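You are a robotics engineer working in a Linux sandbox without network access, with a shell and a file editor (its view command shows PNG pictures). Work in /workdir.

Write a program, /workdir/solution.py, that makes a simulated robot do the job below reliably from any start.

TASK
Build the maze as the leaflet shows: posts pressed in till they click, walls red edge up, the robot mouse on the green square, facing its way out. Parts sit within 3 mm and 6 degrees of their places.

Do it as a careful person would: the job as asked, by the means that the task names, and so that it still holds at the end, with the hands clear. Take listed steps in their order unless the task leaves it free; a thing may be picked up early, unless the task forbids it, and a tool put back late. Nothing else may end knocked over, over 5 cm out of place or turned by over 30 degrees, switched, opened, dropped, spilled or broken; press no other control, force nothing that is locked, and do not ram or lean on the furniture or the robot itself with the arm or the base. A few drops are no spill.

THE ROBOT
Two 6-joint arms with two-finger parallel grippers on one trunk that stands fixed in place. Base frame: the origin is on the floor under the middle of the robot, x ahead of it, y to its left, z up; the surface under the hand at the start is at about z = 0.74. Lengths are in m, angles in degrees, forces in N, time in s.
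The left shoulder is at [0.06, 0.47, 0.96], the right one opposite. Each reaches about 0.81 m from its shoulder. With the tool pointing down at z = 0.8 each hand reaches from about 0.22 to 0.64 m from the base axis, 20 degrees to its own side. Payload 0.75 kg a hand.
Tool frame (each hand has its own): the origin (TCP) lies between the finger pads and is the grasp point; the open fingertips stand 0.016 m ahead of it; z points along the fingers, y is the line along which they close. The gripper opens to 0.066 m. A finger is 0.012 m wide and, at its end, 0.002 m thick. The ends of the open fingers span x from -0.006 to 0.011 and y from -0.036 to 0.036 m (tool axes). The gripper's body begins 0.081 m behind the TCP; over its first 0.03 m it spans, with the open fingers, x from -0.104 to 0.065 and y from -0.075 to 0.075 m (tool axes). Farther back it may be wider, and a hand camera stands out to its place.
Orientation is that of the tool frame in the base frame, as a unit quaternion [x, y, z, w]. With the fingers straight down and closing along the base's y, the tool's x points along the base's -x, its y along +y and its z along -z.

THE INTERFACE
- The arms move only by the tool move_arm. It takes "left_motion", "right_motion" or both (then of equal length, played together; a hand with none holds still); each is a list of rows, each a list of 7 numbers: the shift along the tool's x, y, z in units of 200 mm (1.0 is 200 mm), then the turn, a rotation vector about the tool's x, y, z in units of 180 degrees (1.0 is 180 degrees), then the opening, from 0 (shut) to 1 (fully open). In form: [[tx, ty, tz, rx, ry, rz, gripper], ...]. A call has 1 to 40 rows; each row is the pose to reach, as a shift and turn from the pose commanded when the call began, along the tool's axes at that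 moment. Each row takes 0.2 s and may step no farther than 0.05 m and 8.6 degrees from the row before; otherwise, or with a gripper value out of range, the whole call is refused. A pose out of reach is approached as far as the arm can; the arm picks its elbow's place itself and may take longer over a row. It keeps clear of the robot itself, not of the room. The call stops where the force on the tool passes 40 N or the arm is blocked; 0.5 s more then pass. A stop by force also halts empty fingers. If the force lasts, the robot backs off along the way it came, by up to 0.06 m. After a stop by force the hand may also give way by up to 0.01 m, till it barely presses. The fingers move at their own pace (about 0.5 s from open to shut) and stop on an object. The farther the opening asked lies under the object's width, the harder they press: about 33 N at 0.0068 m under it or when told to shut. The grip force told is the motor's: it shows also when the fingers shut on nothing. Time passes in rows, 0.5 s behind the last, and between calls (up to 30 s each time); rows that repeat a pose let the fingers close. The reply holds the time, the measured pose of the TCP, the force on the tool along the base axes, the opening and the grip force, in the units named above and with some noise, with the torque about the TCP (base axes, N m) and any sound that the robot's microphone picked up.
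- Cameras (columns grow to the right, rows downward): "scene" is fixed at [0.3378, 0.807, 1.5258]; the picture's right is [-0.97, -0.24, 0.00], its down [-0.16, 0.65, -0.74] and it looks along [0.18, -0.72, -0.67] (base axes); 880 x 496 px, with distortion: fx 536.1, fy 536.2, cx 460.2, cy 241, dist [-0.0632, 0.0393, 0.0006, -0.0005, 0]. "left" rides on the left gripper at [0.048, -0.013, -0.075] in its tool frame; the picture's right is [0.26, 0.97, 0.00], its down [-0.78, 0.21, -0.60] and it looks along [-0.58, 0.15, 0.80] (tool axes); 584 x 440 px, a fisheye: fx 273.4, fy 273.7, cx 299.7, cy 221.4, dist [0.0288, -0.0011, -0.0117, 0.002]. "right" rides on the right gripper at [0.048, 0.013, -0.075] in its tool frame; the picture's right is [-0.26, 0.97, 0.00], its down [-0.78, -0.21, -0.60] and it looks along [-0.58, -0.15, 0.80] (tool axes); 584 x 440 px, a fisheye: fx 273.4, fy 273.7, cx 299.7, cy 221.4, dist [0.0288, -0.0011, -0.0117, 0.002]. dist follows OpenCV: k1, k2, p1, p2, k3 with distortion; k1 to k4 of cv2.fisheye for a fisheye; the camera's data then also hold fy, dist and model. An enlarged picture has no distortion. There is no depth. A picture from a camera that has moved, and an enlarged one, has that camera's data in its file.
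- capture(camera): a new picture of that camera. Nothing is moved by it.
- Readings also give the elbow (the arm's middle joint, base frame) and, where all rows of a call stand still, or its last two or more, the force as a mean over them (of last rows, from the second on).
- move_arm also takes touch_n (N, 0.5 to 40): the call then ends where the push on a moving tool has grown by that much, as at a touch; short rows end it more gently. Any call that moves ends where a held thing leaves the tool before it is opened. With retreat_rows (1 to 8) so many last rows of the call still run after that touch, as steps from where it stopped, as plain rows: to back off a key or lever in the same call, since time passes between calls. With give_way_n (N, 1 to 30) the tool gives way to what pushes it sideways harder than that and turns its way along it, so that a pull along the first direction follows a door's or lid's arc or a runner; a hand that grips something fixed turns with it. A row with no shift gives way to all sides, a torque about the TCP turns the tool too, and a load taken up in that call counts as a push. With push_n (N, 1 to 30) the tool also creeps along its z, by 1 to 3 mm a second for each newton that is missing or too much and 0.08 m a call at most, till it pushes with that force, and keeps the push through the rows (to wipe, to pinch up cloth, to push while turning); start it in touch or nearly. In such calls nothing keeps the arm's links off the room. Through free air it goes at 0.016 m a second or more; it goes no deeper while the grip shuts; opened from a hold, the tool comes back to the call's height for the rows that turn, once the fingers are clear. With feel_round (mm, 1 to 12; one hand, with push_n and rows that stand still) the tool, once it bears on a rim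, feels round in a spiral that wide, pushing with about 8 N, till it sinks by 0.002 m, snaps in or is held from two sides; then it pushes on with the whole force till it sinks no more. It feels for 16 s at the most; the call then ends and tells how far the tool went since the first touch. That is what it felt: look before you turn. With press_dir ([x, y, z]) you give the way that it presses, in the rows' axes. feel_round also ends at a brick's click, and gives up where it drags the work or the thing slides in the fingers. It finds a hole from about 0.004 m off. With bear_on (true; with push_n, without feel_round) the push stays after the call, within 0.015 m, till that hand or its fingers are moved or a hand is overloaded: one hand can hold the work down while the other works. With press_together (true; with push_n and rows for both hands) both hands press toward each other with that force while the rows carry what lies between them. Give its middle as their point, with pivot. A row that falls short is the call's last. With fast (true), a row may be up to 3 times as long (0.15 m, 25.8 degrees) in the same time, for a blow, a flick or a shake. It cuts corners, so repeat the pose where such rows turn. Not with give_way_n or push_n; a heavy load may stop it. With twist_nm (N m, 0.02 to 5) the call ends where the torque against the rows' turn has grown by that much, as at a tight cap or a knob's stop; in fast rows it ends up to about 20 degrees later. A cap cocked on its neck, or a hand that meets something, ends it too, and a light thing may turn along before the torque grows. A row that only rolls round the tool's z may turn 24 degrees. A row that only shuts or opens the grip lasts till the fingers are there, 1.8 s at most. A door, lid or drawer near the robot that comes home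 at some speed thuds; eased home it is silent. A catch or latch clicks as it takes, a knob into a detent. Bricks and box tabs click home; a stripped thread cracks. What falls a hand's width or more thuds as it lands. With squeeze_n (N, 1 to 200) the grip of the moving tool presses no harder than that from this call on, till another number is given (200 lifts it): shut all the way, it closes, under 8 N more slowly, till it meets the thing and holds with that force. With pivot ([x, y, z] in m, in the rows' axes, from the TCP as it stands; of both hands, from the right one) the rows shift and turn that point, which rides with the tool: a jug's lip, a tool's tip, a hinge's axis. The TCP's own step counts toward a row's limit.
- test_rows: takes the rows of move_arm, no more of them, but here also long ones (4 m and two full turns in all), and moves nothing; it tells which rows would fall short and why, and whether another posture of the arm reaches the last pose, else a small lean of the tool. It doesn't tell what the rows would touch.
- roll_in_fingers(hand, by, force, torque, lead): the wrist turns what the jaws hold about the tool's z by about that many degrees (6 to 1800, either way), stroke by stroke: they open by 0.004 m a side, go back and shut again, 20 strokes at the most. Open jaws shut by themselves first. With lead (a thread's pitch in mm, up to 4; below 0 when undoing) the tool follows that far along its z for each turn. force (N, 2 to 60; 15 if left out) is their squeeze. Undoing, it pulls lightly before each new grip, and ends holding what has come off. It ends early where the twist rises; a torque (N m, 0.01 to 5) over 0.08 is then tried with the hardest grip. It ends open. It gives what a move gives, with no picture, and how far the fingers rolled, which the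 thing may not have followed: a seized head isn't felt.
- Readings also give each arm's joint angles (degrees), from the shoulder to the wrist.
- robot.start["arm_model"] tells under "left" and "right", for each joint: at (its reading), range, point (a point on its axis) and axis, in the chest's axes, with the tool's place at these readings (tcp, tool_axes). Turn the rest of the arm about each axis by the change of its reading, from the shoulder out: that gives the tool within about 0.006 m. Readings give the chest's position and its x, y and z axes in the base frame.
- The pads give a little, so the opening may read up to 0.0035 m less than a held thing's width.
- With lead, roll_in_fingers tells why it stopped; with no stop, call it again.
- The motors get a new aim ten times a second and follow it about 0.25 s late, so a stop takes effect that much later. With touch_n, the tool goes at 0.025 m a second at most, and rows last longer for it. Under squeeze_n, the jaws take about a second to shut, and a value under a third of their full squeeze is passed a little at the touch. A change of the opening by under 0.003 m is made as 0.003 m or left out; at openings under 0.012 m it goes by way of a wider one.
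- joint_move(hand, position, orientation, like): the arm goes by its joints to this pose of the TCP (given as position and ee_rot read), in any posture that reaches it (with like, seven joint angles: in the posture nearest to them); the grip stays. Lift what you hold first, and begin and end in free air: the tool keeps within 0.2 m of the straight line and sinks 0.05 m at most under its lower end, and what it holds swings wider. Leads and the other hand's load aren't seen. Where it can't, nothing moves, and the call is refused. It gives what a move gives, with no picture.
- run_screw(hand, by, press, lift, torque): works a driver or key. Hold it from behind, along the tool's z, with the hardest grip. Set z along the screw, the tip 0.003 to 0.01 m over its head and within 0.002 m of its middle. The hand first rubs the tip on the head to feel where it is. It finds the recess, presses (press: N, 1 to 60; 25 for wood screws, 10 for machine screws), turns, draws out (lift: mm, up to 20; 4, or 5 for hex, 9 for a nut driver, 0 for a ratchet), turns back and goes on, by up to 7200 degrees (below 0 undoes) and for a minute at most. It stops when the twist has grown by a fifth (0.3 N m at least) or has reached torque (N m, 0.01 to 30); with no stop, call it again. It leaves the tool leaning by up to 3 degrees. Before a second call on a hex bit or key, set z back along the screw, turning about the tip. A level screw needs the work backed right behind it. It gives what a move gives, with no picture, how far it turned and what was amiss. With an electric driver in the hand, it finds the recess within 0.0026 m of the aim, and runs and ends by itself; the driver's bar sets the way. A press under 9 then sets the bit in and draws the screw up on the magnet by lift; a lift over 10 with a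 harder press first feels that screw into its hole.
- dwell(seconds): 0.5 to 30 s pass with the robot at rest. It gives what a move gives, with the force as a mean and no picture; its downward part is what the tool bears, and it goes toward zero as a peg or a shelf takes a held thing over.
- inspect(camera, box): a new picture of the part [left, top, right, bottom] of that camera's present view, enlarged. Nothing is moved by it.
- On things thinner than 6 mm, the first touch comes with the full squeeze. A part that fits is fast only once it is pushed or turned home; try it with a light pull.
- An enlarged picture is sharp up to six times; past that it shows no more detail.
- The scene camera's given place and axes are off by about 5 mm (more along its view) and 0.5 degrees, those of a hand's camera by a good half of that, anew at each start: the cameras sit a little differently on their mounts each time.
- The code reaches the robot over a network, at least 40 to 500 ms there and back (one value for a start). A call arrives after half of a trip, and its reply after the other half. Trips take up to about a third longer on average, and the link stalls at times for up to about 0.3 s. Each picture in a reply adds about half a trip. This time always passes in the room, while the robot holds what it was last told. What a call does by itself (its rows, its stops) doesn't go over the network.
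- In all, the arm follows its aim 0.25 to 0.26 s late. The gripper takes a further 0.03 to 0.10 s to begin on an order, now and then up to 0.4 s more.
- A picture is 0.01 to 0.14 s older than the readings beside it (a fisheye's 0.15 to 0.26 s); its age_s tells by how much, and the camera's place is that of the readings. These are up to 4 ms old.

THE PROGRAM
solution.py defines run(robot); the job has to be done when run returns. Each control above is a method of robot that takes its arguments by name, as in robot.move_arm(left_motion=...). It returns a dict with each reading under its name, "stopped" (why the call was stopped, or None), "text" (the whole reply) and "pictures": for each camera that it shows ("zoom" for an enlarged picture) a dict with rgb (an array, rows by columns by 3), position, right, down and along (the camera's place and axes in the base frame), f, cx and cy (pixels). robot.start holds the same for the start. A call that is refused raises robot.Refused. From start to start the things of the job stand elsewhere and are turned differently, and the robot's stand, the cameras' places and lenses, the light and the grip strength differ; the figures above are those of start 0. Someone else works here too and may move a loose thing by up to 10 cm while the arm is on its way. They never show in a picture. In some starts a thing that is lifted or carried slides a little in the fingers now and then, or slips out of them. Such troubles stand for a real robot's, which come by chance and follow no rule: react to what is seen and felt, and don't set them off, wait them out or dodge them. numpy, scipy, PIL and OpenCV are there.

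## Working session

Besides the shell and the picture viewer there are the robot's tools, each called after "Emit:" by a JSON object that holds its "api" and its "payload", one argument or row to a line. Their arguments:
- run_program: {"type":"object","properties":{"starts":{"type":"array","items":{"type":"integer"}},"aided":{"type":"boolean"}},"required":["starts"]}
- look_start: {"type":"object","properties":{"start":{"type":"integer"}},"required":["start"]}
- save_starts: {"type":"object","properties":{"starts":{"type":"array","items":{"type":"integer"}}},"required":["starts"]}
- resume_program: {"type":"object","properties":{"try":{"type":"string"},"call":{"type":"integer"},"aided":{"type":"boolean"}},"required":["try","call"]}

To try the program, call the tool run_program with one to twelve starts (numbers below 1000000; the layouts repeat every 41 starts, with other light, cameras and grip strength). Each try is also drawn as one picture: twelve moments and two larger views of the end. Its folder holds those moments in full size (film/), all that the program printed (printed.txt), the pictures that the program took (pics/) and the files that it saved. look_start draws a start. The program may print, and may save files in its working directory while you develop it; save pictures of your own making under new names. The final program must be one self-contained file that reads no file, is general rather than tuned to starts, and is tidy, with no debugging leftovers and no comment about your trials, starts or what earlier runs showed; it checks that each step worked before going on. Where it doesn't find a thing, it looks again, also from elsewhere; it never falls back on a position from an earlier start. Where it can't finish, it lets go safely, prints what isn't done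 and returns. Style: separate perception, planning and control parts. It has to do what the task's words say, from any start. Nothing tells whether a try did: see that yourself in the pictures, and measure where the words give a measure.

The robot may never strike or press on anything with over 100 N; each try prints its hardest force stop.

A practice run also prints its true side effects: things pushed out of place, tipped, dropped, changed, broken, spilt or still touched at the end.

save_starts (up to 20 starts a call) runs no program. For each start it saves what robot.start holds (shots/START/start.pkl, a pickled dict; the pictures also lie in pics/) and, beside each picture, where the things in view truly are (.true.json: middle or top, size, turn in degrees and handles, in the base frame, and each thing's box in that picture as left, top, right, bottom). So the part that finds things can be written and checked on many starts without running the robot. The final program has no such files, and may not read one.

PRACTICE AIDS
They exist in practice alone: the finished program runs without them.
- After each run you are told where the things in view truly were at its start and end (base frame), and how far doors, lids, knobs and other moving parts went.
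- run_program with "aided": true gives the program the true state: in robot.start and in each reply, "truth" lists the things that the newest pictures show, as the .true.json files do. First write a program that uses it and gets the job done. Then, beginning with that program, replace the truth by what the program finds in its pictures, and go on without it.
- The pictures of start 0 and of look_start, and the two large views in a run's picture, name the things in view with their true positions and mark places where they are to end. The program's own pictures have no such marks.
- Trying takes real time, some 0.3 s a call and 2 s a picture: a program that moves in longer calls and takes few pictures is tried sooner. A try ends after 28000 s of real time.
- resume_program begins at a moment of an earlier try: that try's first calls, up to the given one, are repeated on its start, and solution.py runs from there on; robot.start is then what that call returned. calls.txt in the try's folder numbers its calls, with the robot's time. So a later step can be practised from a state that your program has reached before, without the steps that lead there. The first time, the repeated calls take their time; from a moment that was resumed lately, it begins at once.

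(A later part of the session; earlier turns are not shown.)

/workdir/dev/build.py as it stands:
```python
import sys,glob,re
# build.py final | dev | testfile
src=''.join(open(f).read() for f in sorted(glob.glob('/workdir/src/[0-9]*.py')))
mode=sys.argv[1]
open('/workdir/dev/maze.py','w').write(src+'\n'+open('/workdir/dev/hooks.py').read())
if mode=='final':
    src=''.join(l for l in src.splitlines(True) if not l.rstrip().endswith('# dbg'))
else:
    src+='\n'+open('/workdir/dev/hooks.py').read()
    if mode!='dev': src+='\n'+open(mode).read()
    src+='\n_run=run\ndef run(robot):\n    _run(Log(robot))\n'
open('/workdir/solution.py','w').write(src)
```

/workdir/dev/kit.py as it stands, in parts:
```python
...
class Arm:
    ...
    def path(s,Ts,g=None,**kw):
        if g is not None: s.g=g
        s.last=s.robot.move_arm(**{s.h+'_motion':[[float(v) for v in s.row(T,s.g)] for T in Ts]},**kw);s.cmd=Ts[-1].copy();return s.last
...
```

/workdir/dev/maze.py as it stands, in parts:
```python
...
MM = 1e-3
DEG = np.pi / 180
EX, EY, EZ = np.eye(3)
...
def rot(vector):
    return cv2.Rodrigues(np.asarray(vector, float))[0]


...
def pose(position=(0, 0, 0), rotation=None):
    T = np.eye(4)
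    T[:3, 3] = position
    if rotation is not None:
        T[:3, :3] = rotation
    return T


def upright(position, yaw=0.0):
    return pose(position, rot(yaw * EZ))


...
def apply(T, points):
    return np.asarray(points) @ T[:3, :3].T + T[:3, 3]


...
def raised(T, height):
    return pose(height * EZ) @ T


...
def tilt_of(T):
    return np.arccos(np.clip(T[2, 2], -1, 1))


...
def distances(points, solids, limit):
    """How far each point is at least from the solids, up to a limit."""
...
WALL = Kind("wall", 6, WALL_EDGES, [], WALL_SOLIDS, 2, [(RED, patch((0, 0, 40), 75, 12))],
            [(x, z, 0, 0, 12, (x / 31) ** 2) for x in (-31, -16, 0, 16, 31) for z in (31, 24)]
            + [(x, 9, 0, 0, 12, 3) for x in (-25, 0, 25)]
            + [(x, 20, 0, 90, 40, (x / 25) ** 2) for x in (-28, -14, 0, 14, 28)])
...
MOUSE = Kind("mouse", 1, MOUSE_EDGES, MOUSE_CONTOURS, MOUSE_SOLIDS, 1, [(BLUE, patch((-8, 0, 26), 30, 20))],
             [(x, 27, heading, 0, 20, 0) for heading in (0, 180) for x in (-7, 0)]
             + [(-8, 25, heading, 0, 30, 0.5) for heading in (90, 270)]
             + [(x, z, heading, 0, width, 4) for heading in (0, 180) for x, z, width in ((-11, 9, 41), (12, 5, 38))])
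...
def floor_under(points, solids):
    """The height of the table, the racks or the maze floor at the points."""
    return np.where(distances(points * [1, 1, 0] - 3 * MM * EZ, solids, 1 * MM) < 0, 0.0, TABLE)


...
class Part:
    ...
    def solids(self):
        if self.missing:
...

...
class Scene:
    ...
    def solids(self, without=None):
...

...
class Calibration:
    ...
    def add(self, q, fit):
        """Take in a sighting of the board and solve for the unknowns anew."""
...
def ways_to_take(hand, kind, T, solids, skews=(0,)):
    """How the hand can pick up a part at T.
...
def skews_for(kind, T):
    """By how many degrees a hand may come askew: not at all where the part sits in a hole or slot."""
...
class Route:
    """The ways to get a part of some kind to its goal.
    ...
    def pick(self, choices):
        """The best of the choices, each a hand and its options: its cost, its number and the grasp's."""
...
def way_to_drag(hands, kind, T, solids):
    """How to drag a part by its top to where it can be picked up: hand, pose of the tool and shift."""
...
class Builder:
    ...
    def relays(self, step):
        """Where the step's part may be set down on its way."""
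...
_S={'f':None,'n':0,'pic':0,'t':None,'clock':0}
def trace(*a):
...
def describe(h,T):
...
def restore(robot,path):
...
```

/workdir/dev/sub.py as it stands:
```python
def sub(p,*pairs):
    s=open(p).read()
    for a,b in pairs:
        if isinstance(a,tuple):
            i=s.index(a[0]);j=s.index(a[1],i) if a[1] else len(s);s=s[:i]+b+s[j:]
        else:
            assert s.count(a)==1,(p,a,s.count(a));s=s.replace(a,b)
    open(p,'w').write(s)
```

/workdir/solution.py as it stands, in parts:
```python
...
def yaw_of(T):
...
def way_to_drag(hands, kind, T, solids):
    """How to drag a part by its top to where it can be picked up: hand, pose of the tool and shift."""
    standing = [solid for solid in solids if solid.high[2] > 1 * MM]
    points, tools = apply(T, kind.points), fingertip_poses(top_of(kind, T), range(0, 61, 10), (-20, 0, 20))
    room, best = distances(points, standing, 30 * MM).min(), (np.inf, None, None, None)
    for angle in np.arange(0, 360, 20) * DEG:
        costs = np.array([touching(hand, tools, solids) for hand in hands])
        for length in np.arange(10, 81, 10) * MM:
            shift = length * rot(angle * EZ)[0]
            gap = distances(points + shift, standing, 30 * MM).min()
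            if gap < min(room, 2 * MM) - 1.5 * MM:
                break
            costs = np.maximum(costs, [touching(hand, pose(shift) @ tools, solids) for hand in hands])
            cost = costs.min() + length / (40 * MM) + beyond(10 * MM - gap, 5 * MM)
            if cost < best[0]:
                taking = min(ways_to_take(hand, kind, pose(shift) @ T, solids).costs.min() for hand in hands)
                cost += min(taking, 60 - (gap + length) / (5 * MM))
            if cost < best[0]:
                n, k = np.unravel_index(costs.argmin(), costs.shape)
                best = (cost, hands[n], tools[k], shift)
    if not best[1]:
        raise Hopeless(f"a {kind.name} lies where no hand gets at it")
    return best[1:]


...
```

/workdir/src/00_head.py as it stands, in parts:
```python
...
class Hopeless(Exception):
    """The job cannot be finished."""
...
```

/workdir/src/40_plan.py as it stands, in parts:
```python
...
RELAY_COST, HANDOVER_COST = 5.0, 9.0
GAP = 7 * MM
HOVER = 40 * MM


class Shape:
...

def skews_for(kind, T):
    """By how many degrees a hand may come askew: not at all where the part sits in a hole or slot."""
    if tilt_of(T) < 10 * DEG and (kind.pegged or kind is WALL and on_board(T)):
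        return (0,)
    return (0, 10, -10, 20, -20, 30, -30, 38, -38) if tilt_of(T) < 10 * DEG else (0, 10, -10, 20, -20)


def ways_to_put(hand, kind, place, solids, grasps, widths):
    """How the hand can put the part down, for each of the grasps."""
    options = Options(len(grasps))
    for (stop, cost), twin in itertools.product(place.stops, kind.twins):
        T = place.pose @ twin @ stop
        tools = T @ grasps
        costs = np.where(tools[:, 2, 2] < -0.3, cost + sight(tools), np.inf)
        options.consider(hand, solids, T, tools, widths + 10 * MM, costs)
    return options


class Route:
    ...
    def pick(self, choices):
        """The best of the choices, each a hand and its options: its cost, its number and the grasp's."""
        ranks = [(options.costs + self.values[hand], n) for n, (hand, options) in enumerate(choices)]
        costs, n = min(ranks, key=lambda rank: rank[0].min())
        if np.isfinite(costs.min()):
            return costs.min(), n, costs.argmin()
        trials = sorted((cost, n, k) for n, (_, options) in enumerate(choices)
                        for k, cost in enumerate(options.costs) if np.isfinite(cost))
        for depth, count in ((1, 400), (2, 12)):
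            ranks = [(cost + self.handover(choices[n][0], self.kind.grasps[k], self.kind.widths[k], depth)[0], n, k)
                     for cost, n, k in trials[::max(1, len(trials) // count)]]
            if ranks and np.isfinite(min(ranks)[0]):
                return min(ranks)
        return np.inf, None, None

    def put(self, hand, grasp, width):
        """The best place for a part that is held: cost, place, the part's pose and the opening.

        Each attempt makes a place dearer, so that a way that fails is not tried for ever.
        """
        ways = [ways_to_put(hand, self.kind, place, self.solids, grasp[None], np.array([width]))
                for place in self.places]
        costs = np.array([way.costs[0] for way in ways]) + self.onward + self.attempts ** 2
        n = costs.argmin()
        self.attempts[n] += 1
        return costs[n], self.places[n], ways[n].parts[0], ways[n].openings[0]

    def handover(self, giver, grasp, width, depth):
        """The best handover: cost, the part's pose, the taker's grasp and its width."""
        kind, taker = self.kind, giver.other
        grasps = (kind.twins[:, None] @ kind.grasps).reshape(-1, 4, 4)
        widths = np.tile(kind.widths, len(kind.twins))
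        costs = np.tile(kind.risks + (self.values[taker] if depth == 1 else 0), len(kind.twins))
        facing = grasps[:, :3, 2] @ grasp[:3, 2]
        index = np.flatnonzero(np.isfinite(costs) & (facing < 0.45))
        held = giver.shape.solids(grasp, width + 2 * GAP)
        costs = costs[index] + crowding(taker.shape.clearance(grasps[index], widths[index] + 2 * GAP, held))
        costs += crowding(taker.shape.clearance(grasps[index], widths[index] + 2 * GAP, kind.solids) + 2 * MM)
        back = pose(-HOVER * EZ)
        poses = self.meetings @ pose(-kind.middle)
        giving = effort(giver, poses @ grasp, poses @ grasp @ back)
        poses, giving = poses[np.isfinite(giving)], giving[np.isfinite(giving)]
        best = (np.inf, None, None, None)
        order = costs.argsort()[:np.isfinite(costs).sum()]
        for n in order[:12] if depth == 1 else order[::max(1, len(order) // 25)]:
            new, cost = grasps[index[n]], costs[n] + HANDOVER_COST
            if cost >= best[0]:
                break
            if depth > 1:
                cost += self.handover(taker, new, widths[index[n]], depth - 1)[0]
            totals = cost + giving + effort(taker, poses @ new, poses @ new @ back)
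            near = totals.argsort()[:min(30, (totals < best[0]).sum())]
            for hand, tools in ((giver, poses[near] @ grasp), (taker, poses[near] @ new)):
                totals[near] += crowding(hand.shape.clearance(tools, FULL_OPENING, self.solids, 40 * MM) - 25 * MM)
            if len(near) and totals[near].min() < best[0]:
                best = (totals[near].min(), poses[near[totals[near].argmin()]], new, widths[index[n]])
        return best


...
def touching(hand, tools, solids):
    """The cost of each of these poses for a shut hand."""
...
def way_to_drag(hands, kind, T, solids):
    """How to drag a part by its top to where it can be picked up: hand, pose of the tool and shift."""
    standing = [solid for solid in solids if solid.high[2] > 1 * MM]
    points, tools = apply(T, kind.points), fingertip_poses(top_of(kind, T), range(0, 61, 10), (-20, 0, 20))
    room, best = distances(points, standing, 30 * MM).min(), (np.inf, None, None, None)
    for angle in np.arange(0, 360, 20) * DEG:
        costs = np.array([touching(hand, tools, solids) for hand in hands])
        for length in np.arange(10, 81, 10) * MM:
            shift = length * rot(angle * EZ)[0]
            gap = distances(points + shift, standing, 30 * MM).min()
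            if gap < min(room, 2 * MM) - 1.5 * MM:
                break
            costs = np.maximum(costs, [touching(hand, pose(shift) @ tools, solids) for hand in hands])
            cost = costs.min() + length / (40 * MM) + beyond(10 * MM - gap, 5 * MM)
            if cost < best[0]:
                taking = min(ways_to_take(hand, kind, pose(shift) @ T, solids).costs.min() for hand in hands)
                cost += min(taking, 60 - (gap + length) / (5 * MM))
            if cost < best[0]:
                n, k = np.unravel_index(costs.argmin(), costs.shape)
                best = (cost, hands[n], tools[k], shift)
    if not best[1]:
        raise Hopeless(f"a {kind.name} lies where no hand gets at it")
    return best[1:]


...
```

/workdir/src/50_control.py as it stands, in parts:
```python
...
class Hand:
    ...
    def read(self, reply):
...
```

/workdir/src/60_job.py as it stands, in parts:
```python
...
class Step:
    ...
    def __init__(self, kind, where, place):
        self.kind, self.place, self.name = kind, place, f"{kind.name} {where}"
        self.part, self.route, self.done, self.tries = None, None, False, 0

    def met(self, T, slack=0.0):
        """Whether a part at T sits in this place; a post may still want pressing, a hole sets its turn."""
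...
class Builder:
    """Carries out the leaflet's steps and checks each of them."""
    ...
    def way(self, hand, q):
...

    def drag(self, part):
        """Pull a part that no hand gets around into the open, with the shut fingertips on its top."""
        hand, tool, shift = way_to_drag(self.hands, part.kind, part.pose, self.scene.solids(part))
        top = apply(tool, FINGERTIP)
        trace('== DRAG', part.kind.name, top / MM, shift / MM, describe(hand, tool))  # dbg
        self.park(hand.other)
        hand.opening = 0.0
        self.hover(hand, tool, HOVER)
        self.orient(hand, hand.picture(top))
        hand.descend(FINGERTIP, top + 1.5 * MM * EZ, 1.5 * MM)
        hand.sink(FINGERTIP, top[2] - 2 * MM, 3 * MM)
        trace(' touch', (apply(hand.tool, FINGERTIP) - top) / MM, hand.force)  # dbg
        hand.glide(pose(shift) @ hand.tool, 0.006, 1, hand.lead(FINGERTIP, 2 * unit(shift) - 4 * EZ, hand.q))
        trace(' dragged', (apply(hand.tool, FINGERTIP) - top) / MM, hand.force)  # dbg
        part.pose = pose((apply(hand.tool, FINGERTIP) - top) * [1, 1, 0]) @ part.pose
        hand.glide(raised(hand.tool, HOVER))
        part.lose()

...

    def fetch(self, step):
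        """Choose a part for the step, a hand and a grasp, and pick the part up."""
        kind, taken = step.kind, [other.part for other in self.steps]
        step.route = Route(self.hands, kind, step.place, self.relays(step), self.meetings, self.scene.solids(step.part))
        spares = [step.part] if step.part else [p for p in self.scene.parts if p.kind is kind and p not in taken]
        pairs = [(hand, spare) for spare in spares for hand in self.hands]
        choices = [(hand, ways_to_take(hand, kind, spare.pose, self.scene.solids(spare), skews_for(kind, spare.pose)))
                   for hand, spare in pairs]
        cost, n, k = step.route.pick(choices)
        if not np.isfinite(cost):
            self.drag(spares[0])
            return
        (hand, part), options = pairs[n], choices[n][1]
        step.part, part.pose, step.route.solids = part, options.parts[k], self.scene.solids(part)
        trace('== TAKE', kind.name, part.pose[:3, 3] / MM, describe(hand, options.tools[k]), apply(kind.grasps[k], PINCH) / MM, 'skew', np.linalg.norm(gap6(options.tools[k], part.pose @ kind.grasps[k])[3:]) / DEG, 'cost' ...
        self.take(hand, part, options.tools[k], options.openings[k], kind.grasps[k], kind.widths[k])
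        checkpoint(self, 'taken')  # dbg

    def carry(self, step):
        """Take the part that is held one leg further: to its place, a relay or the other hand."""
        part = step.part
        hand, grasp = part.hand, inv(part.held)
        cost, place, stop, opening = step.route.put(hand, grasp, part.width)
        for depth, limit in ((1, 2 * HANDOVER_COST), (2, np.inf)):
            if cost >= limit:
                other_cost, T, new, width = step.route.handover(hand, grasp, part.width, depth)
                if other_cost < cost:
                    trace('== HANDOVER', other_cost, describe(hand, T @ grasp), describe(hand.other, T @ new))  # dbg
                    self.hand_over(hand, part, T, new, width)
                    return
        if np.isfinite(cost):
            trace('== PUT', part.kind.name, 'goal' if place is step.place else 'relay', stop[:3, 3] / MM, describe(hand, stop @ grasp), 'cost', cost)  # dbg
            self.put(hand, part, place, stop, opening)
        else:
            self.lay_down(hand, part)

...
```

```bash
cd /workdir; cat > dev/p7.py <<'E'
import sys,time;sys.path.insert(0,'/workdir/dev')
from maze import *
def state(n,d='runs/051_start8'):
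    b=restore(None,f'{d}/state_{n}.pkl')
    for p in b.scene.parts: p.certain=False
    return b
def rest(kind,rng,S):
    while True:
        if kind is MOUSE: R=[rot(158*DEG*EY),rot(90*DEG*EX),rot(-90*DEG*EX)][rng.integers(3)]
        elif kind is WALL: R=[rot(90*DEG*EX),rot(90*DEG*EX),rot(90*DEG*EX),rot(np.pi*EX),np.eye(3)][rng.integers(5)]
        else: R=rot(90*DEG*EX)
        xy=rng.uniform([-0.22,-0.3],[0.13,0.3]) if rng.random()<0.4 else rng.uniform([-0.13,-0.17],[0.13,0.17])
        T=upright((*xy,0),rng.uniform(0,7))@pose((0,0,0),R)@pose(-kind.middle)
        P=apply(T,kind.points);T=raised(T,floor_under(P,S).max()-P[:,2].min());P=apply(T,kind.points)
        if distances(P,[s for s in S if s.high[2]>1*MM],0.01).min()>0.5*MM and np.ptp(floor_under(P,S))==0: return T
def plan(b,step,part,T):
    kind=step.kind;part.pose=T;S=b.scene.solids(part)
    r=Route(b.hands,kind,step.place,b.relays(step),b.meetings,S);out=''
    for it in range(3):
        ch=[(h,ways_to_take(h,kind,T,S,skews_for(kind,T))) for h in b.hands];cost,n,k=r.pick(ch)
        if np.isfinite(cost):
            h,o=ch[n];out+=f' take {cost:.0f} ({o.costs[k]:.0f}) '+('direct' if np.isfinite(r.values[h][k]) else 'handover')+' '+describe(h,o.tools[k]);break
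        try: h,tool,shift=way_to_drag(b.hands,kind,T,S)
        except Hopeless: out+=' HOPELESS';break
        out+=f' drag {np.round(shift[:2]/MM)}';T=pose(shift)@T
    else: out+=' STUCK'
    return out
if __name__=='__main__':
    rng=np.random.default_rng(int(sys.argv[1]))
    for n in map(int,sys.argv[3:]):
        b=state(n);step=next(s for s in b.steps if not s.done);kind=step.kind
        part=step.part or next(p for p in b.scene.parts if p.kind is kind and p not in [s.part for s in b.steps]);part.hand=None;step.part=part
        for i in range(int(sys.argv[2])):
            T=rest(kind,rng,b.scene.solids(part));t0=time.time();o=plan(b,step,part,T)
            print(kind.name,np.round(apply(T,kind.middle)[:2]/MM),f'tilt {tilt_of(T)/DEG:.0f}',o,f'{time.time()-t0:.0f}s',flush=True)
E
grep CHECKPOINT runs/051_start8/trace.txt | awk '{printf "%s:%s ",$4,$5}'; (timeout 550 python3 dev/p7.py 1 10 115 665 > /tmp/a.txt 2>&1 &) ; timeout 550 python3 dev/p7.py 2 10 473 602 699; sleep 5; cat /tmp/a.txt
```

```text
prepared:62 taken:85 taken:115 built:141 taken:153 built:181 taken:192 built:219 taken:231 built:258 taken:269 built:299 taken:310 built:333 taken:344 taken:364 built:401 taken:412 built:440 taken:453 taken:473 built:493 taken:507 taken:533 built:565 taken:576 built:592 taken:602 built:620 taken:637 built:665 taken:676 taken:699 built:711 wall [-91. -23.] tilt 90  drag [ 10. -17.] take 12 (1) handover r lean 15 hd 88 roll 0 J2 57 J4 11 J5 62 24s
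wall [-47. 144.] tilt 90  drag [-23. -19.] take 15 (0) handover l lean 10 hd 9 roll 0 J2 47 J4 -11 J5 53 22s
wall [86. -1.] tilt 90  HOPELESS 4s
wall [ -74. -136.] tilt 180  take 14 (2) handover r lean -10 hd 15 roll 0 J2 45 J4 -7 J5 51 61s
wall [-11. 135.] tilt 90  take 21 (7) handover l lean -10 hd -15 roll 0 J2 61 J4 -5 J5 64 5s
wall [31.  1.] tilt 90  drag [-5. -9.] drag [-8.  6.] drag [ 8. -6.] STUCK 7s
wall [21. 33.] tilt 180  take 17 (6) handover r lean 40 hd 29 roll 10 J2 61 J4 -25 J5 35 20s
wall [ -37. -296.] tilt 0  take 5 (0) direct r lean 15 hd 59 roll 0 J2 36 J4 14 J5 43 2s
wall [ 76. -32.] tilt 0  take 9 (4) direct r lean 45 hd 31 roll 0 J2 64 J4 -14 J5 28 2s
wall [-80.  17.] tilt 180  take 19 (2) handover l lean 30 hd -81 roll -10 J2 48 J4 33 J5 37 33s
wall [-219.  244.] tilt 90  take 11 (1) handover l lean 5 hd 89 roll 0 J2 28 J4 -7 J5 41 51s
wall [  41. -275.] tilt 180  take 18 (3) handover r lean 45 hd 91 roll 0 J2 60 J4 48 J5 70 86s
wall [-58. -28.] tilt 180  take 17 (2) handover r lean 45 hd 97 roll -0 J2 58 J4 52 J5 56 68s
wall [-70. -34.] tilt 90  take 17 (2) handover r lean 25 hd 105 roll 0 J2 60 J4 24 J5 65 18s
wall [14. 45.] tilt 90  drag [40.  0.] drag [-40.  -0.] drag [40.  0.] STUCK 6s
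wall [91. 91.] tilt 180  take 21 (10) handover l lean 30 hd -64 roll 20 J2 65 J4 27 J5 50 4s
wall [61. 71.] tilt 0  drag [30. 52.] drag [-10. -59.] drag [ 9. 49.] STUCK 6s
wall [61. 44.] tilt 180  take 14 (4) handover l lean 35 hd -6 roll -0 J2 65 J4 -31 J5 48 11s
wall [-215.  244.] tilt 90  take 10 (1) handover l lean -5 hd 95 roll 0 J2 27 J4 -7 J5 40 50s
wall [-129. -286.] tilt 0  take 0 (0) direct r lean 30 hd 91 roll 0 J2 29 J4 44 J5 44 3s
mouse [-190.  -55.] tilt 90  take 11 (1) handover r lean 5 hd 138 roll 0 J2 45 J4 4 J5 61 4s
mouse [  91. -111.] tilt 90  take 25 (12) direct r lean 40 hd 70 roll 0 J2 66 J4 36 J5 52 2s
mouse [88. 56.] tilt 158  drag [-75. -27.] take 37 (12) handover r lean 32 hd 62 roll 20 J2 66 J4 19 J5 43 8s
mouse [-84. 144.] tilt 90  take 18 (3) handover l lean -0 hd 163 roll 10 J2 56 J4 2 J5 81 3s
mouse [-43. 131.] tilt 90  take 17 (2) handover l lean -0 hd -115 roll -0 J2 59 J4 -2 J5 75 3s
mouse [-60. -79.] tilt 90  drag [-15.  13.] take 15 (6) direct r lean -30 hd 84 roll -10 J2 44 J4 37 J5 41 4s
mouse [91. 66.] tilt 90  drag [-75. -27.] take 25 (8) handover l lean 40 hd -13 roll -0 J2 60 J4 -37 J5 37 4s
mouse [-143. -299.] tilt 90  take 10 (3) direct r lean -40 hd -73 roll -0 J2 40 J4 -39 J5 70 3s
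mouse [-92.  66.] tilt 90  drag [ 10. -17.] take 20 (5) handover l lean -0 hd 39 roll 0 J2 61 J4 -2 J5 77 4s
mouse [  81. -133.] tilt 158  take 35 (23) handover r lean 18 hd 54 roll -20 J2 68 J4 12 J5 59 2s
post [  56. -118.] tilt 90  take 27 (10) handover r lean 5 hd 16 roll -20 J2 65 J4 -9 J5 59 3s
post [-57.  -5.] tilt 90  take 21 (16) direct r lean 50 hd 103 roll 0 J2 67 J4 54 J5 64 1s
post [58. 14.] tilt 90  take 37 (19) handover r lean 50 hd 31 roll -0 J2 68 J4 -30 J5 22 1s
post [72. 38.] tilt 90  take 19 (9) handover l lean 50 hd -62 roll -0 J2 65 J4 53 J5 30 2s
post [-35. -24.] tilt 90  take 10 (8) direct r lean -30 hd 95 roll -0 J2 65 J4 28 J5 63 1s
post [92. 32.] tilt 90  drag [-61. -51.] take 20 (4) handover r lean 40 hd 14 roll -0 J2 64 J4 -35 J5 40 8s
post [2. 4.] tilt 90  take 6 (4) direct r lean -30 hd 32 roll -0 J2 61 J4 -12 J5 42 1s
post [ 67. 110.] tilt 90  take 28 (12) handover l lean -5 hd -30 roll 20 J2 66 J4 -3 J5 56 3s
post [ 94. 128.] tilt 90  drag [-75. -27.] take 12 (3) direct l lean -25 hd -81 roll -0 J2 58 J4 23 J5 54 5s
post [-218.   87.] tilt 90  take 11 (1) handover l lean 15 hd -161 roll -0 J2 44 J4 14 J5 61 21s
mouse [-91.  -6.] tilt 90  take 40 (17) handover l lean -15 hd -124 roll 10 J2 67 J4 17 J5 79 10s
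mouse [100.  55.] tilt 90  drag [-80.  -0.] take 24 (8) handover l lean 40 hd -12 roll -0 J2 59 J4 -38 J5 36 5s
mouse [  71. -262.] tilt 90  take 13 (3) handover r lean 5 hd -2 roll -10 J2 60 J4 -7 J5 66 5s
mouse [ -89. -110.] tilt 90  take 11 (2) handover r lean -0 hd -83 roll -0 J2 55 J4 -2 J5 74 6s
mouse [-218. -143.] tilt 90  take 10 (4) direct r lean -45 hd 79 roll -0 J2 29 J4 107 J5 35 3s
mouse [96. 45.] tilt 90  drag [-80.  -0.] drag [-12. -69.] take 14 (4) direct r lean -30 hd 55 roll -0 J2 56 J4 11 J5 40 7s
mouse [-194. -145.] tilt 158  take 17 (4) handover r lean 18 hd 126 roll 0 J2 35 J4 22 J5 51 25s
mouse [-97. -42.] tilt 158  take 16 (4) handover r lean 23 hd -11 roll 0 J2 55 J4 -25 J5 61 20s
mouse [ -75. -125.] tilt 90  take 15 (6) handover r lean 5 hd 93 roll -0 J2 52 J4 3 J5 68 5s
mouse [-81. -37.] tilt 90  take 13 (3) direct r lean -25 hd 3 roll -0 J2 49 J4 -27 J5 49 4s
```

```bash
cd /workdir; python3 - <<'E'
exec(open('dev/sub.py').read())
sub('src/40_plan.py',
('''    return (0, 10, -10, 20, -20, 30, -30, 38, -38) if tilt_of(T) < 10 * DEG else (0, 10, -10, 20, -20)
''','''    return (0, 10, -10, 20, -20, 30, -30, 38, -38)
'''),
(('        for depth, count in ((1, 400)','    def put(self'),'''        for depth, count in ((1, 200), (2, 12)):
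            for cost, n, k in trials[::max(1, len(trials) // count)]:
                cost += self.handover(choices[n][0], self.kind.grasps[k], self.kind.widths[k], depth, best[0] - cost)[0]
                best = min(best, (cost, n, k))
            if np.isfinite(best[0]):
                break
        return best

'''),
('''        costs, n = min(ranks, key=lambda rank: rank[0].min())
        if np.isfinite(costs.min()):
            return costs.min(), n, costs.argmin()
''','''        best = min((costs.min(), n, costs.argmin()) for costs, n in ranks)
        if best[0] < 2 * HANDOVER_COST:
            return best
'''),
('''width, depth):
        """The best handover: cost, the part's pose, the taker's grasp and its width."""
        kind, taker = self.kind, giver.other
''','''width, depth, limit):
        """The best handover under a limit: cost, the part's pose, the taker's grasp and its width."""
        kind, taker, best = self.kind, giver.other, (np.inf, None, None, None)
'''),
('''        facing = grasps[:, :3, 2] @ grasp[:3, 2]
        index = np.flatnonzero(np.isfinite(costs) & (facing < 0.45))
''','''        index = np.flatnonzero((costs + HANDOVER_COST < limit) & (grasps[:, :3, 2] @ grasp[:3, 2] < 0.45))
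        if not len(index):
            return best
'''),
('''        best = (np.inf, None, None, None)
        order = ''','''        order = '''),
('''            if cost >= best[0]:
                break
            if depth > 1:
                cost += self.handover(taker, new, widths[index[n]], depth - 1)[0]
''','''            limit = min(limit, best[0])
            if cost + giving.min(initial=np.inf) >= limit:
                break
            if depth > 1:
                cost += self.handover(taker, new, widths[index[n]], depth - 1, limit - cost)[0]
'''),
("(totals < best[0]).sum())]","(totals < limit).sum())]"),
("totals[near].min() < best[0]:","totals[near].min() < limit:"),
('''            costs = np.maximum(costs, [touching(hand, pose(shift) @ tools, solids) for hand in hands])
''','''            ends = np.array([touching(hand, pose(shift) @ tools, solids) for hand in hands])
            costs = np.maximum(costs, ends)
'''),
('''                taking = min(ways_to_take(hand, kind, pose(shift) @ T, solids).costs.min() for hand in hands)
                cost += min(taking, 60 - (gap + length) / (5 * MM))
''','''                takes = [ways_to_take(hand, kind, pose(shift) @ T, solids, (0, 20, -20)) for hand in hands]
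                cost += min(50 + 3 * ends.min() - length / (10 * MM), *(options.costs.min() for options in takes))
'''))
sub('src/60_job.py',("step.route.handover(hand, grasp, part.width, depth)","step.route.handover(hand, grasp, part.width, depth, cost)"))
E
python3 dev/build.py dev;  timeout 550 python3 dev/p7.py 2 10 473 602 > /tmp/b.txt & timeout 550 python3 dev/p7.py 1 10 115 ; wait; cat /tmp/b.txt
```

```text
post [  56. -118.] tilt 90  take 27 (10) handover r lean 5 hd 16 roll -20 J2 65 J4 -9 J5 59 1s
post [-57.  -5.] tilt 90  take 13 (11) direct r lean -30 hd 93 roll -0 J2 62 J4 28 J5 59 2s
post [58. 14.] tilt 90  take 29 (19) handover l lean 55 hd -17 roll -0 J2 65 J4 -71 J5 25 1s
post [72. 38.] tilt 90  take 19 (9) handover l lean 50 hd -62 roll -0 J2 65 J4 53 J5 30 1s
post [-35. -24.] tilt 90  take 10 (8) direct r lean -30 hd 95 roll -0 J2 65 J4 28 J5 63 1s
post [92. 32.] tilt 90  take 34 (24) handover l lean 50 hd -24 roll -0 J2 67 J4 -40 J5 21 1s
post [2. 4.] tilt 90  take 6 (4) direct r lean -30 hd 32 roll -0 J2 61 J4 -12 J5 42 1s
post [ 67. 110.] tilt 90  take 25 (17) direct l lean -40 hd 8 roll -0 J2 63 J4 -44 J5 47 1s
post [ 94. 128.] tilt 90  drag [-75. -27.] take 12 (3) direct l lean -25 hd -81 roll -0 J2 58 J4 23 J5 54 16s
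post [-218.   87.] tilt 90  take 11 (1) handover l lean 15 hd -161 roll -0 J2 44 J4 14 J5 61 3s
wall [-91. -23.] tilt 90  take 30 (20) handover r lean 35 hd 126 roll 0 J2 65 J4 34 J5 79 4s
wall [-47. 144.] tilt 90  drag [-23. -19.] take 15 (0) handover l lean 10 hd 9 roll 0 J2 47 J4 -11 J5 53 10s
wall [86. -1.] tilt 90  HOPELESS 3s
wall [ -74. -136.] tilt 180  take 14 (2) handover r lean -10 hd 15 roll 0 J2 45 J4 -7 J5 51 22s
wall [-11. 135.] tilt 90  take 21 (7) handover l lean -10 hd -15 roll 0 J2 61 J4 -5 J5 64 3s
wall [31.  1.] tilt 90  take 48 (33) handover l lean -30 hd -22 roll 0 J2 68 J4 -18 J5 49 3s
wall [21. 33.] tilt 180  take 17 (6) handover r lean 40 hd 29 roll 10 J2 61 J4 -25 J5 35 3s
wall [ -37. -296.] tilt 0  take 5 (0) direct r lean 15 hd 59 roll 0 J2 36 J4 14 J5 43 2s
wall [ 76. -32.] tilt 0  take 9 (4) direct r lean 45 hd 31 roll 0 J2 64 J4 -14 J5 28 2s
wall [-80.  17.] tilt 180  take 19 (2) handover l lean 30 hd -81 roll -10 J2 48 J4 33 J5 37 14s
wall [-219.  244.] tilt 90  take 11 (1) handover l lean 5 hd 89 roll 0 J2 28 J4 -7 J5 41 3s
wall [  41. -275.] tilt 180  take 18 (3) handover r lean 45 hd 91 roll 0 J2 60 J4 48 J5 70 17s
wall [-58. -28.] tilt 180  take 17 (2) handover r lean 45 hd 97 roll -0 J2 58 J4 52 J5 56 8s
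wall [-70. -34.] tilt 90  take 17 (2) handover r lean 25 hd 105 roll 0 J2 60 J4 24 J5 65 4s
wall [14. 45.] tilt 90  drag [9. 3.] take 20 (9) handover l lean 30 hd -5 roll 0 J2 66 J4 -25 J5 52 5s
wall [91. 91.] tilt 180  take 21 (10) handover l lean 30 hd -64 roll 20 J2 65 J4 27 J5 50 3s
wall [61. 71.] tilt 0  drag [25. 43.] drag [ 2. 10.] drag [ -2. -10.] STUCK 11s
wall [61. 44.] tilt 180  take 14 (4) handover l lean 35 hd -6 roll -0 J2 65 J4 -31 J5 48 3s
wall [-215.  244.] tilt 90  take 10 (1) handover l lean -5 hd 95 roll 0 J2 27 J4 -7 J5 40 3s
wall [-129. -286.] tilt 0  take 0 (0) direct r lean 30 hd 91 roll 0 J2 29 J4 44 J5 44 2s
```

```bash
cd /workdir; python3 - <<'E'
exec(open('dev/sub.py').read())
sub('src/40_plan.py',
(('def skews_for(','def ways_to_put('),''),
('HOVER = 40 * MM\n','HOVER = 40 * MM\nSKEWS = (0, 10, -10, 20, -20, 30, -30, 38, -38)\n'),
('to where it can be picked up: hand, pose of the tool and shift."""','to where it can be picked up: cost, hand, its pose and the shift."""'),
('''    if not best[1]:
        raise Hopeless(f"a {kind.name} lies where no hand gets at it")
    return best[1:]
''','''    return best
'''))
sub('src/60_job.py',
('''        self.part, self.route, self.done, self.tries = None, None, False, 0
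''','''        self.part, self.route, self.done = None, None, False
        self.tries, self.drags = 0, 0
'''),
('''    def drag(self, part):
        """Pull a part that no hand gets around into the open, with the shut fingertips on its top."""
        hand, tool, shift = way_to_drag(self.hands, part.kind, part.pose, self.scene.solids(part))
''','''    def drag(self, part, hand, tool, shift):
        """Pull a part that is hard to get at into the open, with the shut fingertips on its top."""
'''),
(('        choices = [(hand, ways_to_take','        trace(\'== TAKE'),'''        choices = [(hand, ways_to_take(hand, kind, spare.pose, self.scene.solids(spare),
                                       (0,) if self.seated(spare) else SKEWS)) for hand, spare in pairs]
        cost, n, k = step.route.pick(choices)
        (hand, part), options = pairs[n], choices[n][1]
        cost = options.costs[k] if np.isfinite(cost) else np.inf
        step.part, step.route.solids = part, self.scene.solids(part)
        if cost > (12 if part.certain else 40) + 6 * step.drags and not self.seated(part):
            drag_cost, *way = way_to_drag(self.hands, kind, part.pose, step.route.solids)
            if drag_cost + 3 < cost and step.drags < 6:
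                step.drags += 1
                self.drag(part, *way)
                return
        if not np.isfinite(cost):
            raise Hopeless(f"no hand gets at the {kind.name}")
        part.pose = options.parts[k]
'''),
('''    def fetch(self, step):''','''    def seated(self, part):
        """Whether a part stands in a hole or a slot."""
        return (part.kind.pegged and tilt_of(part.pose) < 10 * DEG
                or any(step.kind is WALL is part.kind and step.met(part.pose, 4 * MM) for step in self.steps))

    def fetch(self, step):'''))
E
cat > dev/e18.py <<'E'
_fetch=Builder.fetch
_seen=set()
def _f(s,step):
    _fetch(s,step);n=s.steps.index(step)
    if n in DROPS and n not in _seen and step.part.hand:
        _seen.add(n);_S['slip']=_rng.uniform(0.15,1.0)
Builder.fetch=_f
_run0=run
def run(robot):
    global _rng,DROPS
    _rng=np.random.default_rng(int(abs(robot.start['left_position'][0])*1e4))
    DROPS=PICK(_rng);trace('DROPS',DROPS);_run0(robot)
E
(echo "def PICK(r): return [0,3,7,10,12,13]"; cat dev/e18.py) > dev/e18a.py; python3 dev/build.py dev/e18a.py; cat dev/scan.py
```

```text
import sys,re,glob,numpy as np
for d in sorted(glob.glob(f'/workdir/runs/{int(sys.argv[1]):03d}_*'),key=lambda d:int(d.split('start')[1])):
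    L=open(d+'/trace.txt').read().split('\n');print('=====',d.split('/')[-1],len(L),L[-2][:60])
    for l in L:
        show=False
        m=re.search(r'locate (\w+) (\d+) (\d+) \[(.*?)\] moved \[(.*?)\]',l)
        if m:
            g=np.array(m[5].split(),float);show=np.abs(g[:3]).max()>3.5 or abs(g[5])>6 or int(m[2])<0.62*int(m[3])
        m=re.search(r'examine (\d+) (\d+) slip \[(.*?)\] board (\d+) (\d+)',l)
        if m:
            g=np.array(m[3].split(),float);show=np.abs(g[:3]).max()>4.5 or np.abs(g[3:]).max()>6 or int(m[1])<0.6*int(m[2])
        if 'TEXT' in l and not('snap' in l or 'click' in l): show=True
        if 'TROUBLE' in l: show=True
        if show: print(l[:230])
```

Emit:
{"api": "run_program", "payload": {
  "starts": [8],
  "aided": true
}}

```text
start 8: the program ran to its end; ended at 1769 s after 964 calls; force stops 0; side effects: none; picture: runs/057_start8/film.png
truly, at the start (base frame, m): maze wall middle [0.365, -0.281, 0.76], turned -92.0 degrees; maze wall middle [0.46, -0.328, 0.76], turned -78.0 degrees; maze wall middle [0.513, -0.263, 0.76], turned -87.0 degrees; maze wall middle [0.578, -0.29, 0.76], turned -84.0 degrees; maze wall middle [0.631, -0.293, 0.76], turned -89.0 degrees; maze wall middle [0.687, -0.301, 0.76], turned -97.0 degrees; goal beacon middle [0.645, 0.265, 0.77], turned 90.0 degrees; robot mouse middle [0.749, 0.308, 0.756], turned -46.0 degrees; maze post middle [0.455, 0.325, 0.768], turned -90.0 degrees; maze post middle [0.505, 0.325, 0.768], turned -90.0 degrees; maze post middle [0.555, 0.325, 0.768], turned -90.0 degrees; maze post middle [0.455, 0.275, 0.768], turned -90.0 degrees; maze post middle [0.505, 0.275, 0.768], turned -90.0 degrees; maze post middle [0.555, 0.275, 0.768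], turned -90.0 degrees
truly, at the end (base frame, m): maze wall middle [0.65, 0.001, 0.772], turned 0.0 degrees; maze wall middle [0.515, 0.045, 0.772], turned 90.0 degrees; maze wall middle [0.605, 0.135, 0.772], turned -90.0 degrees; maze wall middle [0.47, 0.09, 0.772], turned 0.0 degrees; maze wall middle [0.605, -0.045, 0.772], turned -90.0 degrees; maze wall middle [0.56, -0.089, 0.772], turned -180.0 degrees; goal beacon middle [0.65, -0.045, 0.77], turned -131.0 degrees; robot mouse middle [0.471, 0.135, 0.768], turned -92.0 degrees; maze post middle [0.515, 0.09, 0.768], turned 0.0 degrees; maze post middle [0.515, 0.0, 0.768], turned -90.0 degrees; maze post middle [0.515, -0.09, 0.768], turned -89.0 degrees; maze post middle [0.605, 0.0, 0.768], turned 179.0 degrees; maze post middle [0.605, 0.09, 0.768], turned 90.0 degrees; maze post middle [0.605, -0.09, 0.768], turned 89.0 degrees
post at (3, 2): the left arm was held up: (test) the held thing left the tool
post at (3, 2): the post has slid in the fingers
post at (1, 2): the left arm was held up: (test) the held thing left the tool
wall from (1, 1) to (2, 1): the right arm was held up: (test) the held thing left the tool
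wall from (2, 2) to (3, 2): the right arm was held up: (test) the held thing left the tool
beacon on the gold square: the left arm was held up: (test) the held thing left the tool
mouse on the green square: the left arm was held up: (test) the held thing left the tool
The maze is built.
```

```bash
cd /workdir; grep -E "==|TROUBLE|scrutinise|survey|dragged|review" runs/057_start8/trace.txt | cut -c1-170 | sed -n '8,200p' | grep -v "^.*review" | head -90
```

```text
[87 p45] TROUBLE the left arm was held up: (test) the held thing left the tool
[90 p46] survey [-54.35  10.52] True
[93 p47] scrutinise post 2 308 397 sure 0.37 [-49.66   4.61   7.34] True TRUE d [-0.  -0.2 -0.3] dyaw -0.4 tilt 90/90.0
[93 p47] == TAKE post [-49.66   4.61   7.34] r lean -25 hd 37 roll -0 J2 54 J4 -9 J5 41 [ 0.  0. 20.] skew 0.00 cost 3.96
[104 p49] == PUT post relay [-45.   0.   4.] r lean 65 hd 94 roll 0 J2 65 J4 79 J5 57 cost 14.22
[106 p50] TROUBLE the post has slid in the fingers
[110 p50] == PUT post goal [ 45.  -90.    1.5] r lean 54 hd 5 roll 2 J2 56 J4 -78 J5 33 cost 1.60
[145 p52] == TAKE post [-105.03  274.81    0.  ] l lean 40 hd 45 roll 0 J2 34 J4 -54 J5 54 [ 0.  0. 30.] skew 0.00 cost 9.67
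[157 p54] == PUT post goal [45.   0.   1.5] l lean 39 hd -45 roll 0 J2 65 J4 4 J5 34 cost 2.55
[180 p56] == TAKE post [ -5.36 324.84   0.  ] l lean 40 hd -89 roll 0 J2 44 J4 46 J5 60 [ 0.  0. 30.] skew 0.00 cost 0.34
[191 p58] == PUT post relay [-45.    0.    1.5] l lean 40 hd -89 roll -0 J2 58 J4 41 J5 48 cost 6.99
[204 p60] == TAKE post [-45.42   0.92   2.29] r lean 40 hd 90 roll 0 J2 60 J4 40 J5 52 [ 0.  0. 30.] skew 0.00 cost 1.03
[219 p62] == PUT post goal [-45.  -90.    1.5] r lean 39 hd 93 roll 1 J2 51 J4 45 J5 53 cost 0.16
[244 p64] == TAKE post [-55.14 274.73   0.  ] l lean 40 hd -90 roll 0 J2 38 J4 51 J5 53 [ 0.  0. 30.] skew 0.00 cost 0.38
[256 p66] == PUT post goal [45.  90.   1.5] l lean 40 hd 2 roll 0 J2 58 J4 -42 J5 43 cost 0.67
[258 p66] TROUBLE the left arm was held up: (test) the held thing left the tool
[261 p67] survey [  1.17 156.22] True
[263 p68] scrutinise post 2 230 318 sure 0.18 [ -7.21 138.5    7.25] True TRUE d [ 0.2  0.  -0.3] dyaw 40.8 tilt 90/89.7
[265 p69] scrutinise post 3 375 508 sure 0.42 [ -7.19 138.45   7.14] True TRUE d [ 0.2  0.1 -0.2] dyaw -1.8 tilt 90/89.6
[265 p69] == TAKE post [ -7.19 138.45   7.14] l lean 30 hd 33 roll -0 J2 58 J4 -35 J5 63 [0. 0. 8.] skew 0.00 cost 2.02
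[276 p71] == HANDOVER 16.52 l lean 24 hd -24 roll 15 J2 35 J4 -25 J5 44 r lean -51 hd 115 roll 15 J2 47 J4 57 J5 67
[288 p74] == PUT post relay [-45.    0.    1.5] r lean 45 hd 4 roll -0 J2 58 J4 -54 J5 47 cost 7.26
[303 p76] == TAKE post [-45.78   0.2    2.24] l lean 40 hd -86 roll 0 J2 56 J4 41 J5 45 [ 0.  0. 30.] skew 0.00 cost 0.50
[318 p78] == PUT post goal [45.  90.   1.5] l lean 39 hd -1 roll -1 J2 57 J4 -39 J5 42 cost 0.56
[343 p80] == TAKE post [-55.45 325.36   0.  ] l lean 40 hd -90 roll 0 J2 37 J4 49 J5 56 [ 0.  0. 30.] skew 0.00 cost 0.42
[354 p82] == PUT post goal [-45.    0.    1.5] l lean 40 hd -90 roll -1 J2 58 J4 42 J5 49 cost 0.79
[416 p88] == TAKE post [-105.07  324.74    0.  ] l lean 15 hd -90 roll 0 J2 27 J4 20 J5 44 [ 0.  0. 30.] skew 0.00 cost 0.12
[427 p90] == PUT post goal [-45.   90.    1.5] l lean 15 hd -1 roll -0 J2 52 J4 -13 J5 58 cost 0.04
[452 p92] == TAKE wall [ -46.55 -262.6   -12.  ] r lean 15 hd 93 roll 0 J2 40 J4 17 J5 55 [ 0.  0. 31.] skew 0.00 cost 0.10
[463 p94] == PUT wall relay [-210.    0.  -12.] r lean 14 hd 72 roll -1 J2 43 J4 4 J5 46 cost 6.94
[473 p96] == TAKE wall [-209.13    2.15  -12.89] l lean 35 hd -105 roll 0 J2 41 J4 47 J5 40 [-16.   0.  31.] skew 0.00 cost 0.42
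[484 p98] == PUT wall goal [ 45. 135.  10.] l lean 34 hd -90 roll -0 J2 60 J4 34 J5 64 cost 1.39
[506 p100] == TAKE wall [-100.31 -327.58  -12.  ] r lean 45 hd 102 roll 0 J2 40 J4 47 J5 67 [-16.   0.  31.] skew 0.00 cost 0.98
[517 p102] == PUT wall goal [-45.  45.  20.] r lean 45 hd 89 roll -1 J2 61 J4 44 J5 52 cost 2.13
[519 p102] TROUBLE the right arm was held up: (test) the held thing left the tool
[522 p103] survey [ -75.93 -111.59] True
[524 p104] scrutinise wall 2 133 145 sure 0.46 [ -86.29 -133.91    5.82] True TRUE d [0.5 0.3 0.1] dyaw -0.2 tilt 90/89.7
[524 p104] == TAKE wall [ -86.29 -133.91    5.82] r lean 10 hd -9 roll 0 J2 49 J4 -11 J5 58 [ 0.  0. 20.] skew 0.00 cost 0.12
[537 p106] == HANDOVER 10.75 r lean -37 hd 101 roll 29 J2 39 J4 54 J5 51 l lean -28 hd -112 roll -37 J2 37 J4 50 J5 58
[550 p109] == PUT wall goal [-45.  45.  20.] l lean 25 hd -91 roll 0 J2 50 J4 23 J5 56 cost 1.70
[570 p111] == TAKE wall [  18.78 -289.2   -12.  ] r lean 15 hd 96 roll 0 J2 51 J4 15 J5 67 [ 0.  0. 31.] skew 0.00 cost 0.13
[583 p113] == PUT wall relay [-210.    0.  -12.] r lean 15 hd 89 roll -0 J2 44 J4 10 J5 49 cost 5.03
[595 p115] == TAKE wall [-209.33    2.89  -13.13] l lean 15 hd -89 roll 0 J2 44 J4 10 J5 46 [ 0.  0. 31.] skew 0.00 cost 0.00
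[606 p117] == PUT wall goal [-90.  90.   0.] l lean 15 hd 0 roll -0 J2 45 J4 -15 J5 53 cost 0.02
[626 p119] == TAKE wall [-195.13 -281.29  -12.  ] r lean 10 hd 88 roll 0 J2 20 J4 14 J5 36 [ 0.  0. 31.] skew 0.00 cost 0.19
[640 p121] == PUT wall relay [-210.    0.  -12.] r lean 10 hd 81 roll -2 J2 46 J4 4 J5 54 cost 17.02
[650 p123] == TAKE wall [-208.79   -0.24  -12.92] l lean 55 hd -90 roll 0 J2 40 J4 106 J5 38 [-31.   0.  31.] skew 0.00 cost 2.44
[664 p125] == PUT wall goal [90.   -1.25 31.13] l lean 58 hd -8 roll -12 J2 65 J4 -67 J5 38 cost 9.24
[681 p128] == TAKE wall [  71.1  -292.28  -12.  ] r lean 40 hd 81 roll 0 J2 58 J4 43 J5 65 [-31.   0.  31.] skew 10.00 cost 2.64
[692 p130] == PUT wall goal [ 46.04 -45.    31.09] r lean 40 hd 81 roll -9 J2 62 J4 37 J5 59 cost 5.80
[694 p130] TROUBLE the right arm was held up: (test) the held thing left the tool
[697 p131] survey [  48.49 -173.67] True
[699 p132] scrutinise wall 2 145 158 sure 1.42 [  60.04 -256.01  -12.48] True TRUE d [-0.1  0.   0.5] dyaw -0.3 tilt 0/0.1
[699 p132] == TAKE wall [  60.04 -256.01  -12.48] r lean 40 hd 64 roll 0 J2 47 J4 52 J5 43 [-31.   0.  31.] skew 0.00 cost 1.19
[709 p134] == PUT wall goal [ 45.73 -45.    31.04] r lean 40 hd 80 roll -8 J2 61 J4 38 J5 58 cost 4.26
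[753 p138] == TAKE wall [ 127.81 -301.15  -12.  ] r lean 30 hd 52 roll -20 J2 58 J4 33 J5 47 [ 0.  0. 31.] skew 20.00 cost 4.16
[765 p140] == PUT wall goal [  0. -90.   0.] r lean 30 hd 5 roll 2 J2 52 J4 -27 J5 46 cost 0.08
[786 p142] == TAKE beacon [ 84.97 264.69   0.  ] l lean 55 hd -57 roll 0 J2 52 J4 84 J5 38 [ 0.  0. 12.] skew 0.00 cost 0.86
[800 p144] == HANDOVER 16.76 l lean 46 hd -107 roll -12 J2 41 J4 55 J5 53 r lean 53 hd 92 roll 11 J2 34 J4 71 J5 43
[802 p144] TROUBLE the left arm was held up: (test) the held thing left the tool
[805 p145] survey [-93.35  86.81] True
[807 p146] scrutinise beacon 2 317 390 sure 0.39123523 [-18.78 103.83  11.54] True TRUE d [ 0.3  0.  -0.1] dyaw 5.8 tilt 90/88.4
[807 p146] == TAKE beacon [-18.78 103.83  11.54] l lean 17 hd -85 roll -15 J2 61 J4 19 J5 61 [ 0.  0. 26.] skew 10.00 cost 4.92
[820 p148] == HANDOVER 16.15 l lean 26 hd -125 roll 4 J2 48 J4 25 J5 73 r lean -28 hd 84 roll -55 J2 32 J4 98 J5 38
[838 p151] == PUT beacon goal [ 90.   -45.49   5.48] r lean 46 hd 33 roll 3 J2 63 J4 -7 J5 26 cost 6.91
[853 p153] == TAKE mouse [188.28 306.65 -12.  ] l lean 40 hd -34 roll 10 J2 63 J4 28 J5 32 [-8.  0. 25.] skew 10.00 cost 3.46
[864 p155] == PUT mouse relay [-210.    0.  -12.] l lean 40 hd -109 roll 9 J2 43 J4 57 J5 42 cost 6.22
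[866 p155] TROUBLE the left arm was held up: (test) the held thing left the tool
[869 p156] survey [ 31.34 204.22] True
[871 p157] scrutinise mouse 2 211 305 sure 0.86 [ 94.02 219.28  20.25] True TRUE d [0.3 0.5 0.5] dyaw -178.9 tilt 176/178.0
[871 p157] == DRAG mouse [ 95.73 219.48  20.02] [ 3.47 19.7   0.  ] l lean 20 hd -17 roll 20 J2 54 J4 -8 J5 37
[879 p158]  dragged [ 4.43 30.94 -9.33] [12.8 -4.8 -3.8]
[882 p159] survey [ 98.46 250.22] True
[884 p160] scrutinise mouse 2 220 298 sure 0.94 [ 79.91 223.97  20.45] True TRUE d [-0.5  0.7  0.3] dyaw 179.9 tilt 175/178.3
[884 p160] == DRAG mouse [ 81.5  224.33  20.21] [ 3.47 19.7   0.  ] l lean 20 hd -43 roll -20 J2 52 J4 16 J5 39
[893 p161]  dragged [ 4.1  31.05 -9.89] [12.5 -3.5 -3.5]
[896 p162] survey [ 84.01 255.02] True
[898 p163] scrutinise mouse 2 222 305 sure 0.88 [ 68.52 227.87  19.75] True TRUE d [-0.2  0.2 -0. ] dyaw -179.6 tilt 180/179.4
[898 p163] == TAKE mouse [ 68.52 227.87  19.75] l lean -31 hd -13 roll 0 J2 46 J4 -19 J5 23 [-11.   0.   9.] skew 10.00 cost 11.83
[912 p165] == HANDOVER 17.75 l lean 75 hd -116 roll -12 J2 53 J4 80 J5 76 r lean -63 hd 71 roll -19 J2 31 J4 132 J5 34
[926 p168] == PUT mouse relay [-210.    0.  -12.] r lean 11 hd 0 roll 0 J2 49 J4 -12 J5 61 cost 5.91
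[935 p170] == TAKE mouse [-209.99    0.17  -12.86] l lean 4 hd 0 roll 0 J2 51 J4 -6 J5 63 [ 0.  0. 27.] skew 0.00 cost 0.68
[946 p172] == PUT mouse goal [-90.5 135.    0. ] l lean 5 hd 2 roll 0 J2 44 J4 -6 J5 58 cost 0.16
```

```bash
cd /workdir; sed -i 's/hand.lead(FINGERTIP, 2 \* unit(shift) - 4 \* EZ, hand.q)/hand.lead(FINGERTIP, -4 * EZ, hand.q)/' src/60_job.py
(echo "def PICK(r): return [1,4,7,9,10,11]"; cat dev/e18.py; cat <<'E'
_f2=Builder.fetch
def _f3(s,step):
    p=step.part
    if p and p.certain and not step.drags and not s.seated(p) and tilt_of(p.pose)>0.5:
        import inspect
        g=dict(globals());exec(inspect.getsource(way_to_drag).replace("if cost < best[0]:","if cost < best[0] and length > 0.025:"),g) if False else None
        c,*way=way_to_drag(s.hands,p.kind,p.pose,s.scene.solids(p));trace('forced',c,apply(p.pose,p.kind.middle)/MM,yaw_of(p.pose)/DEG)
        if way[0]:
            step.drags+=1;s.drag(p,*way);return
    _f2(s,step)
Builder.fetch=_f3
E
) > dev/e18b.py; python3 dev/build.py dev/e18b.py; sed -i 's/for length in np.arange(10, 81, 10) \* MM:/for length in np.arange(30, 81, 10) * MM:/' solution.py
```

```text
(no output)
```

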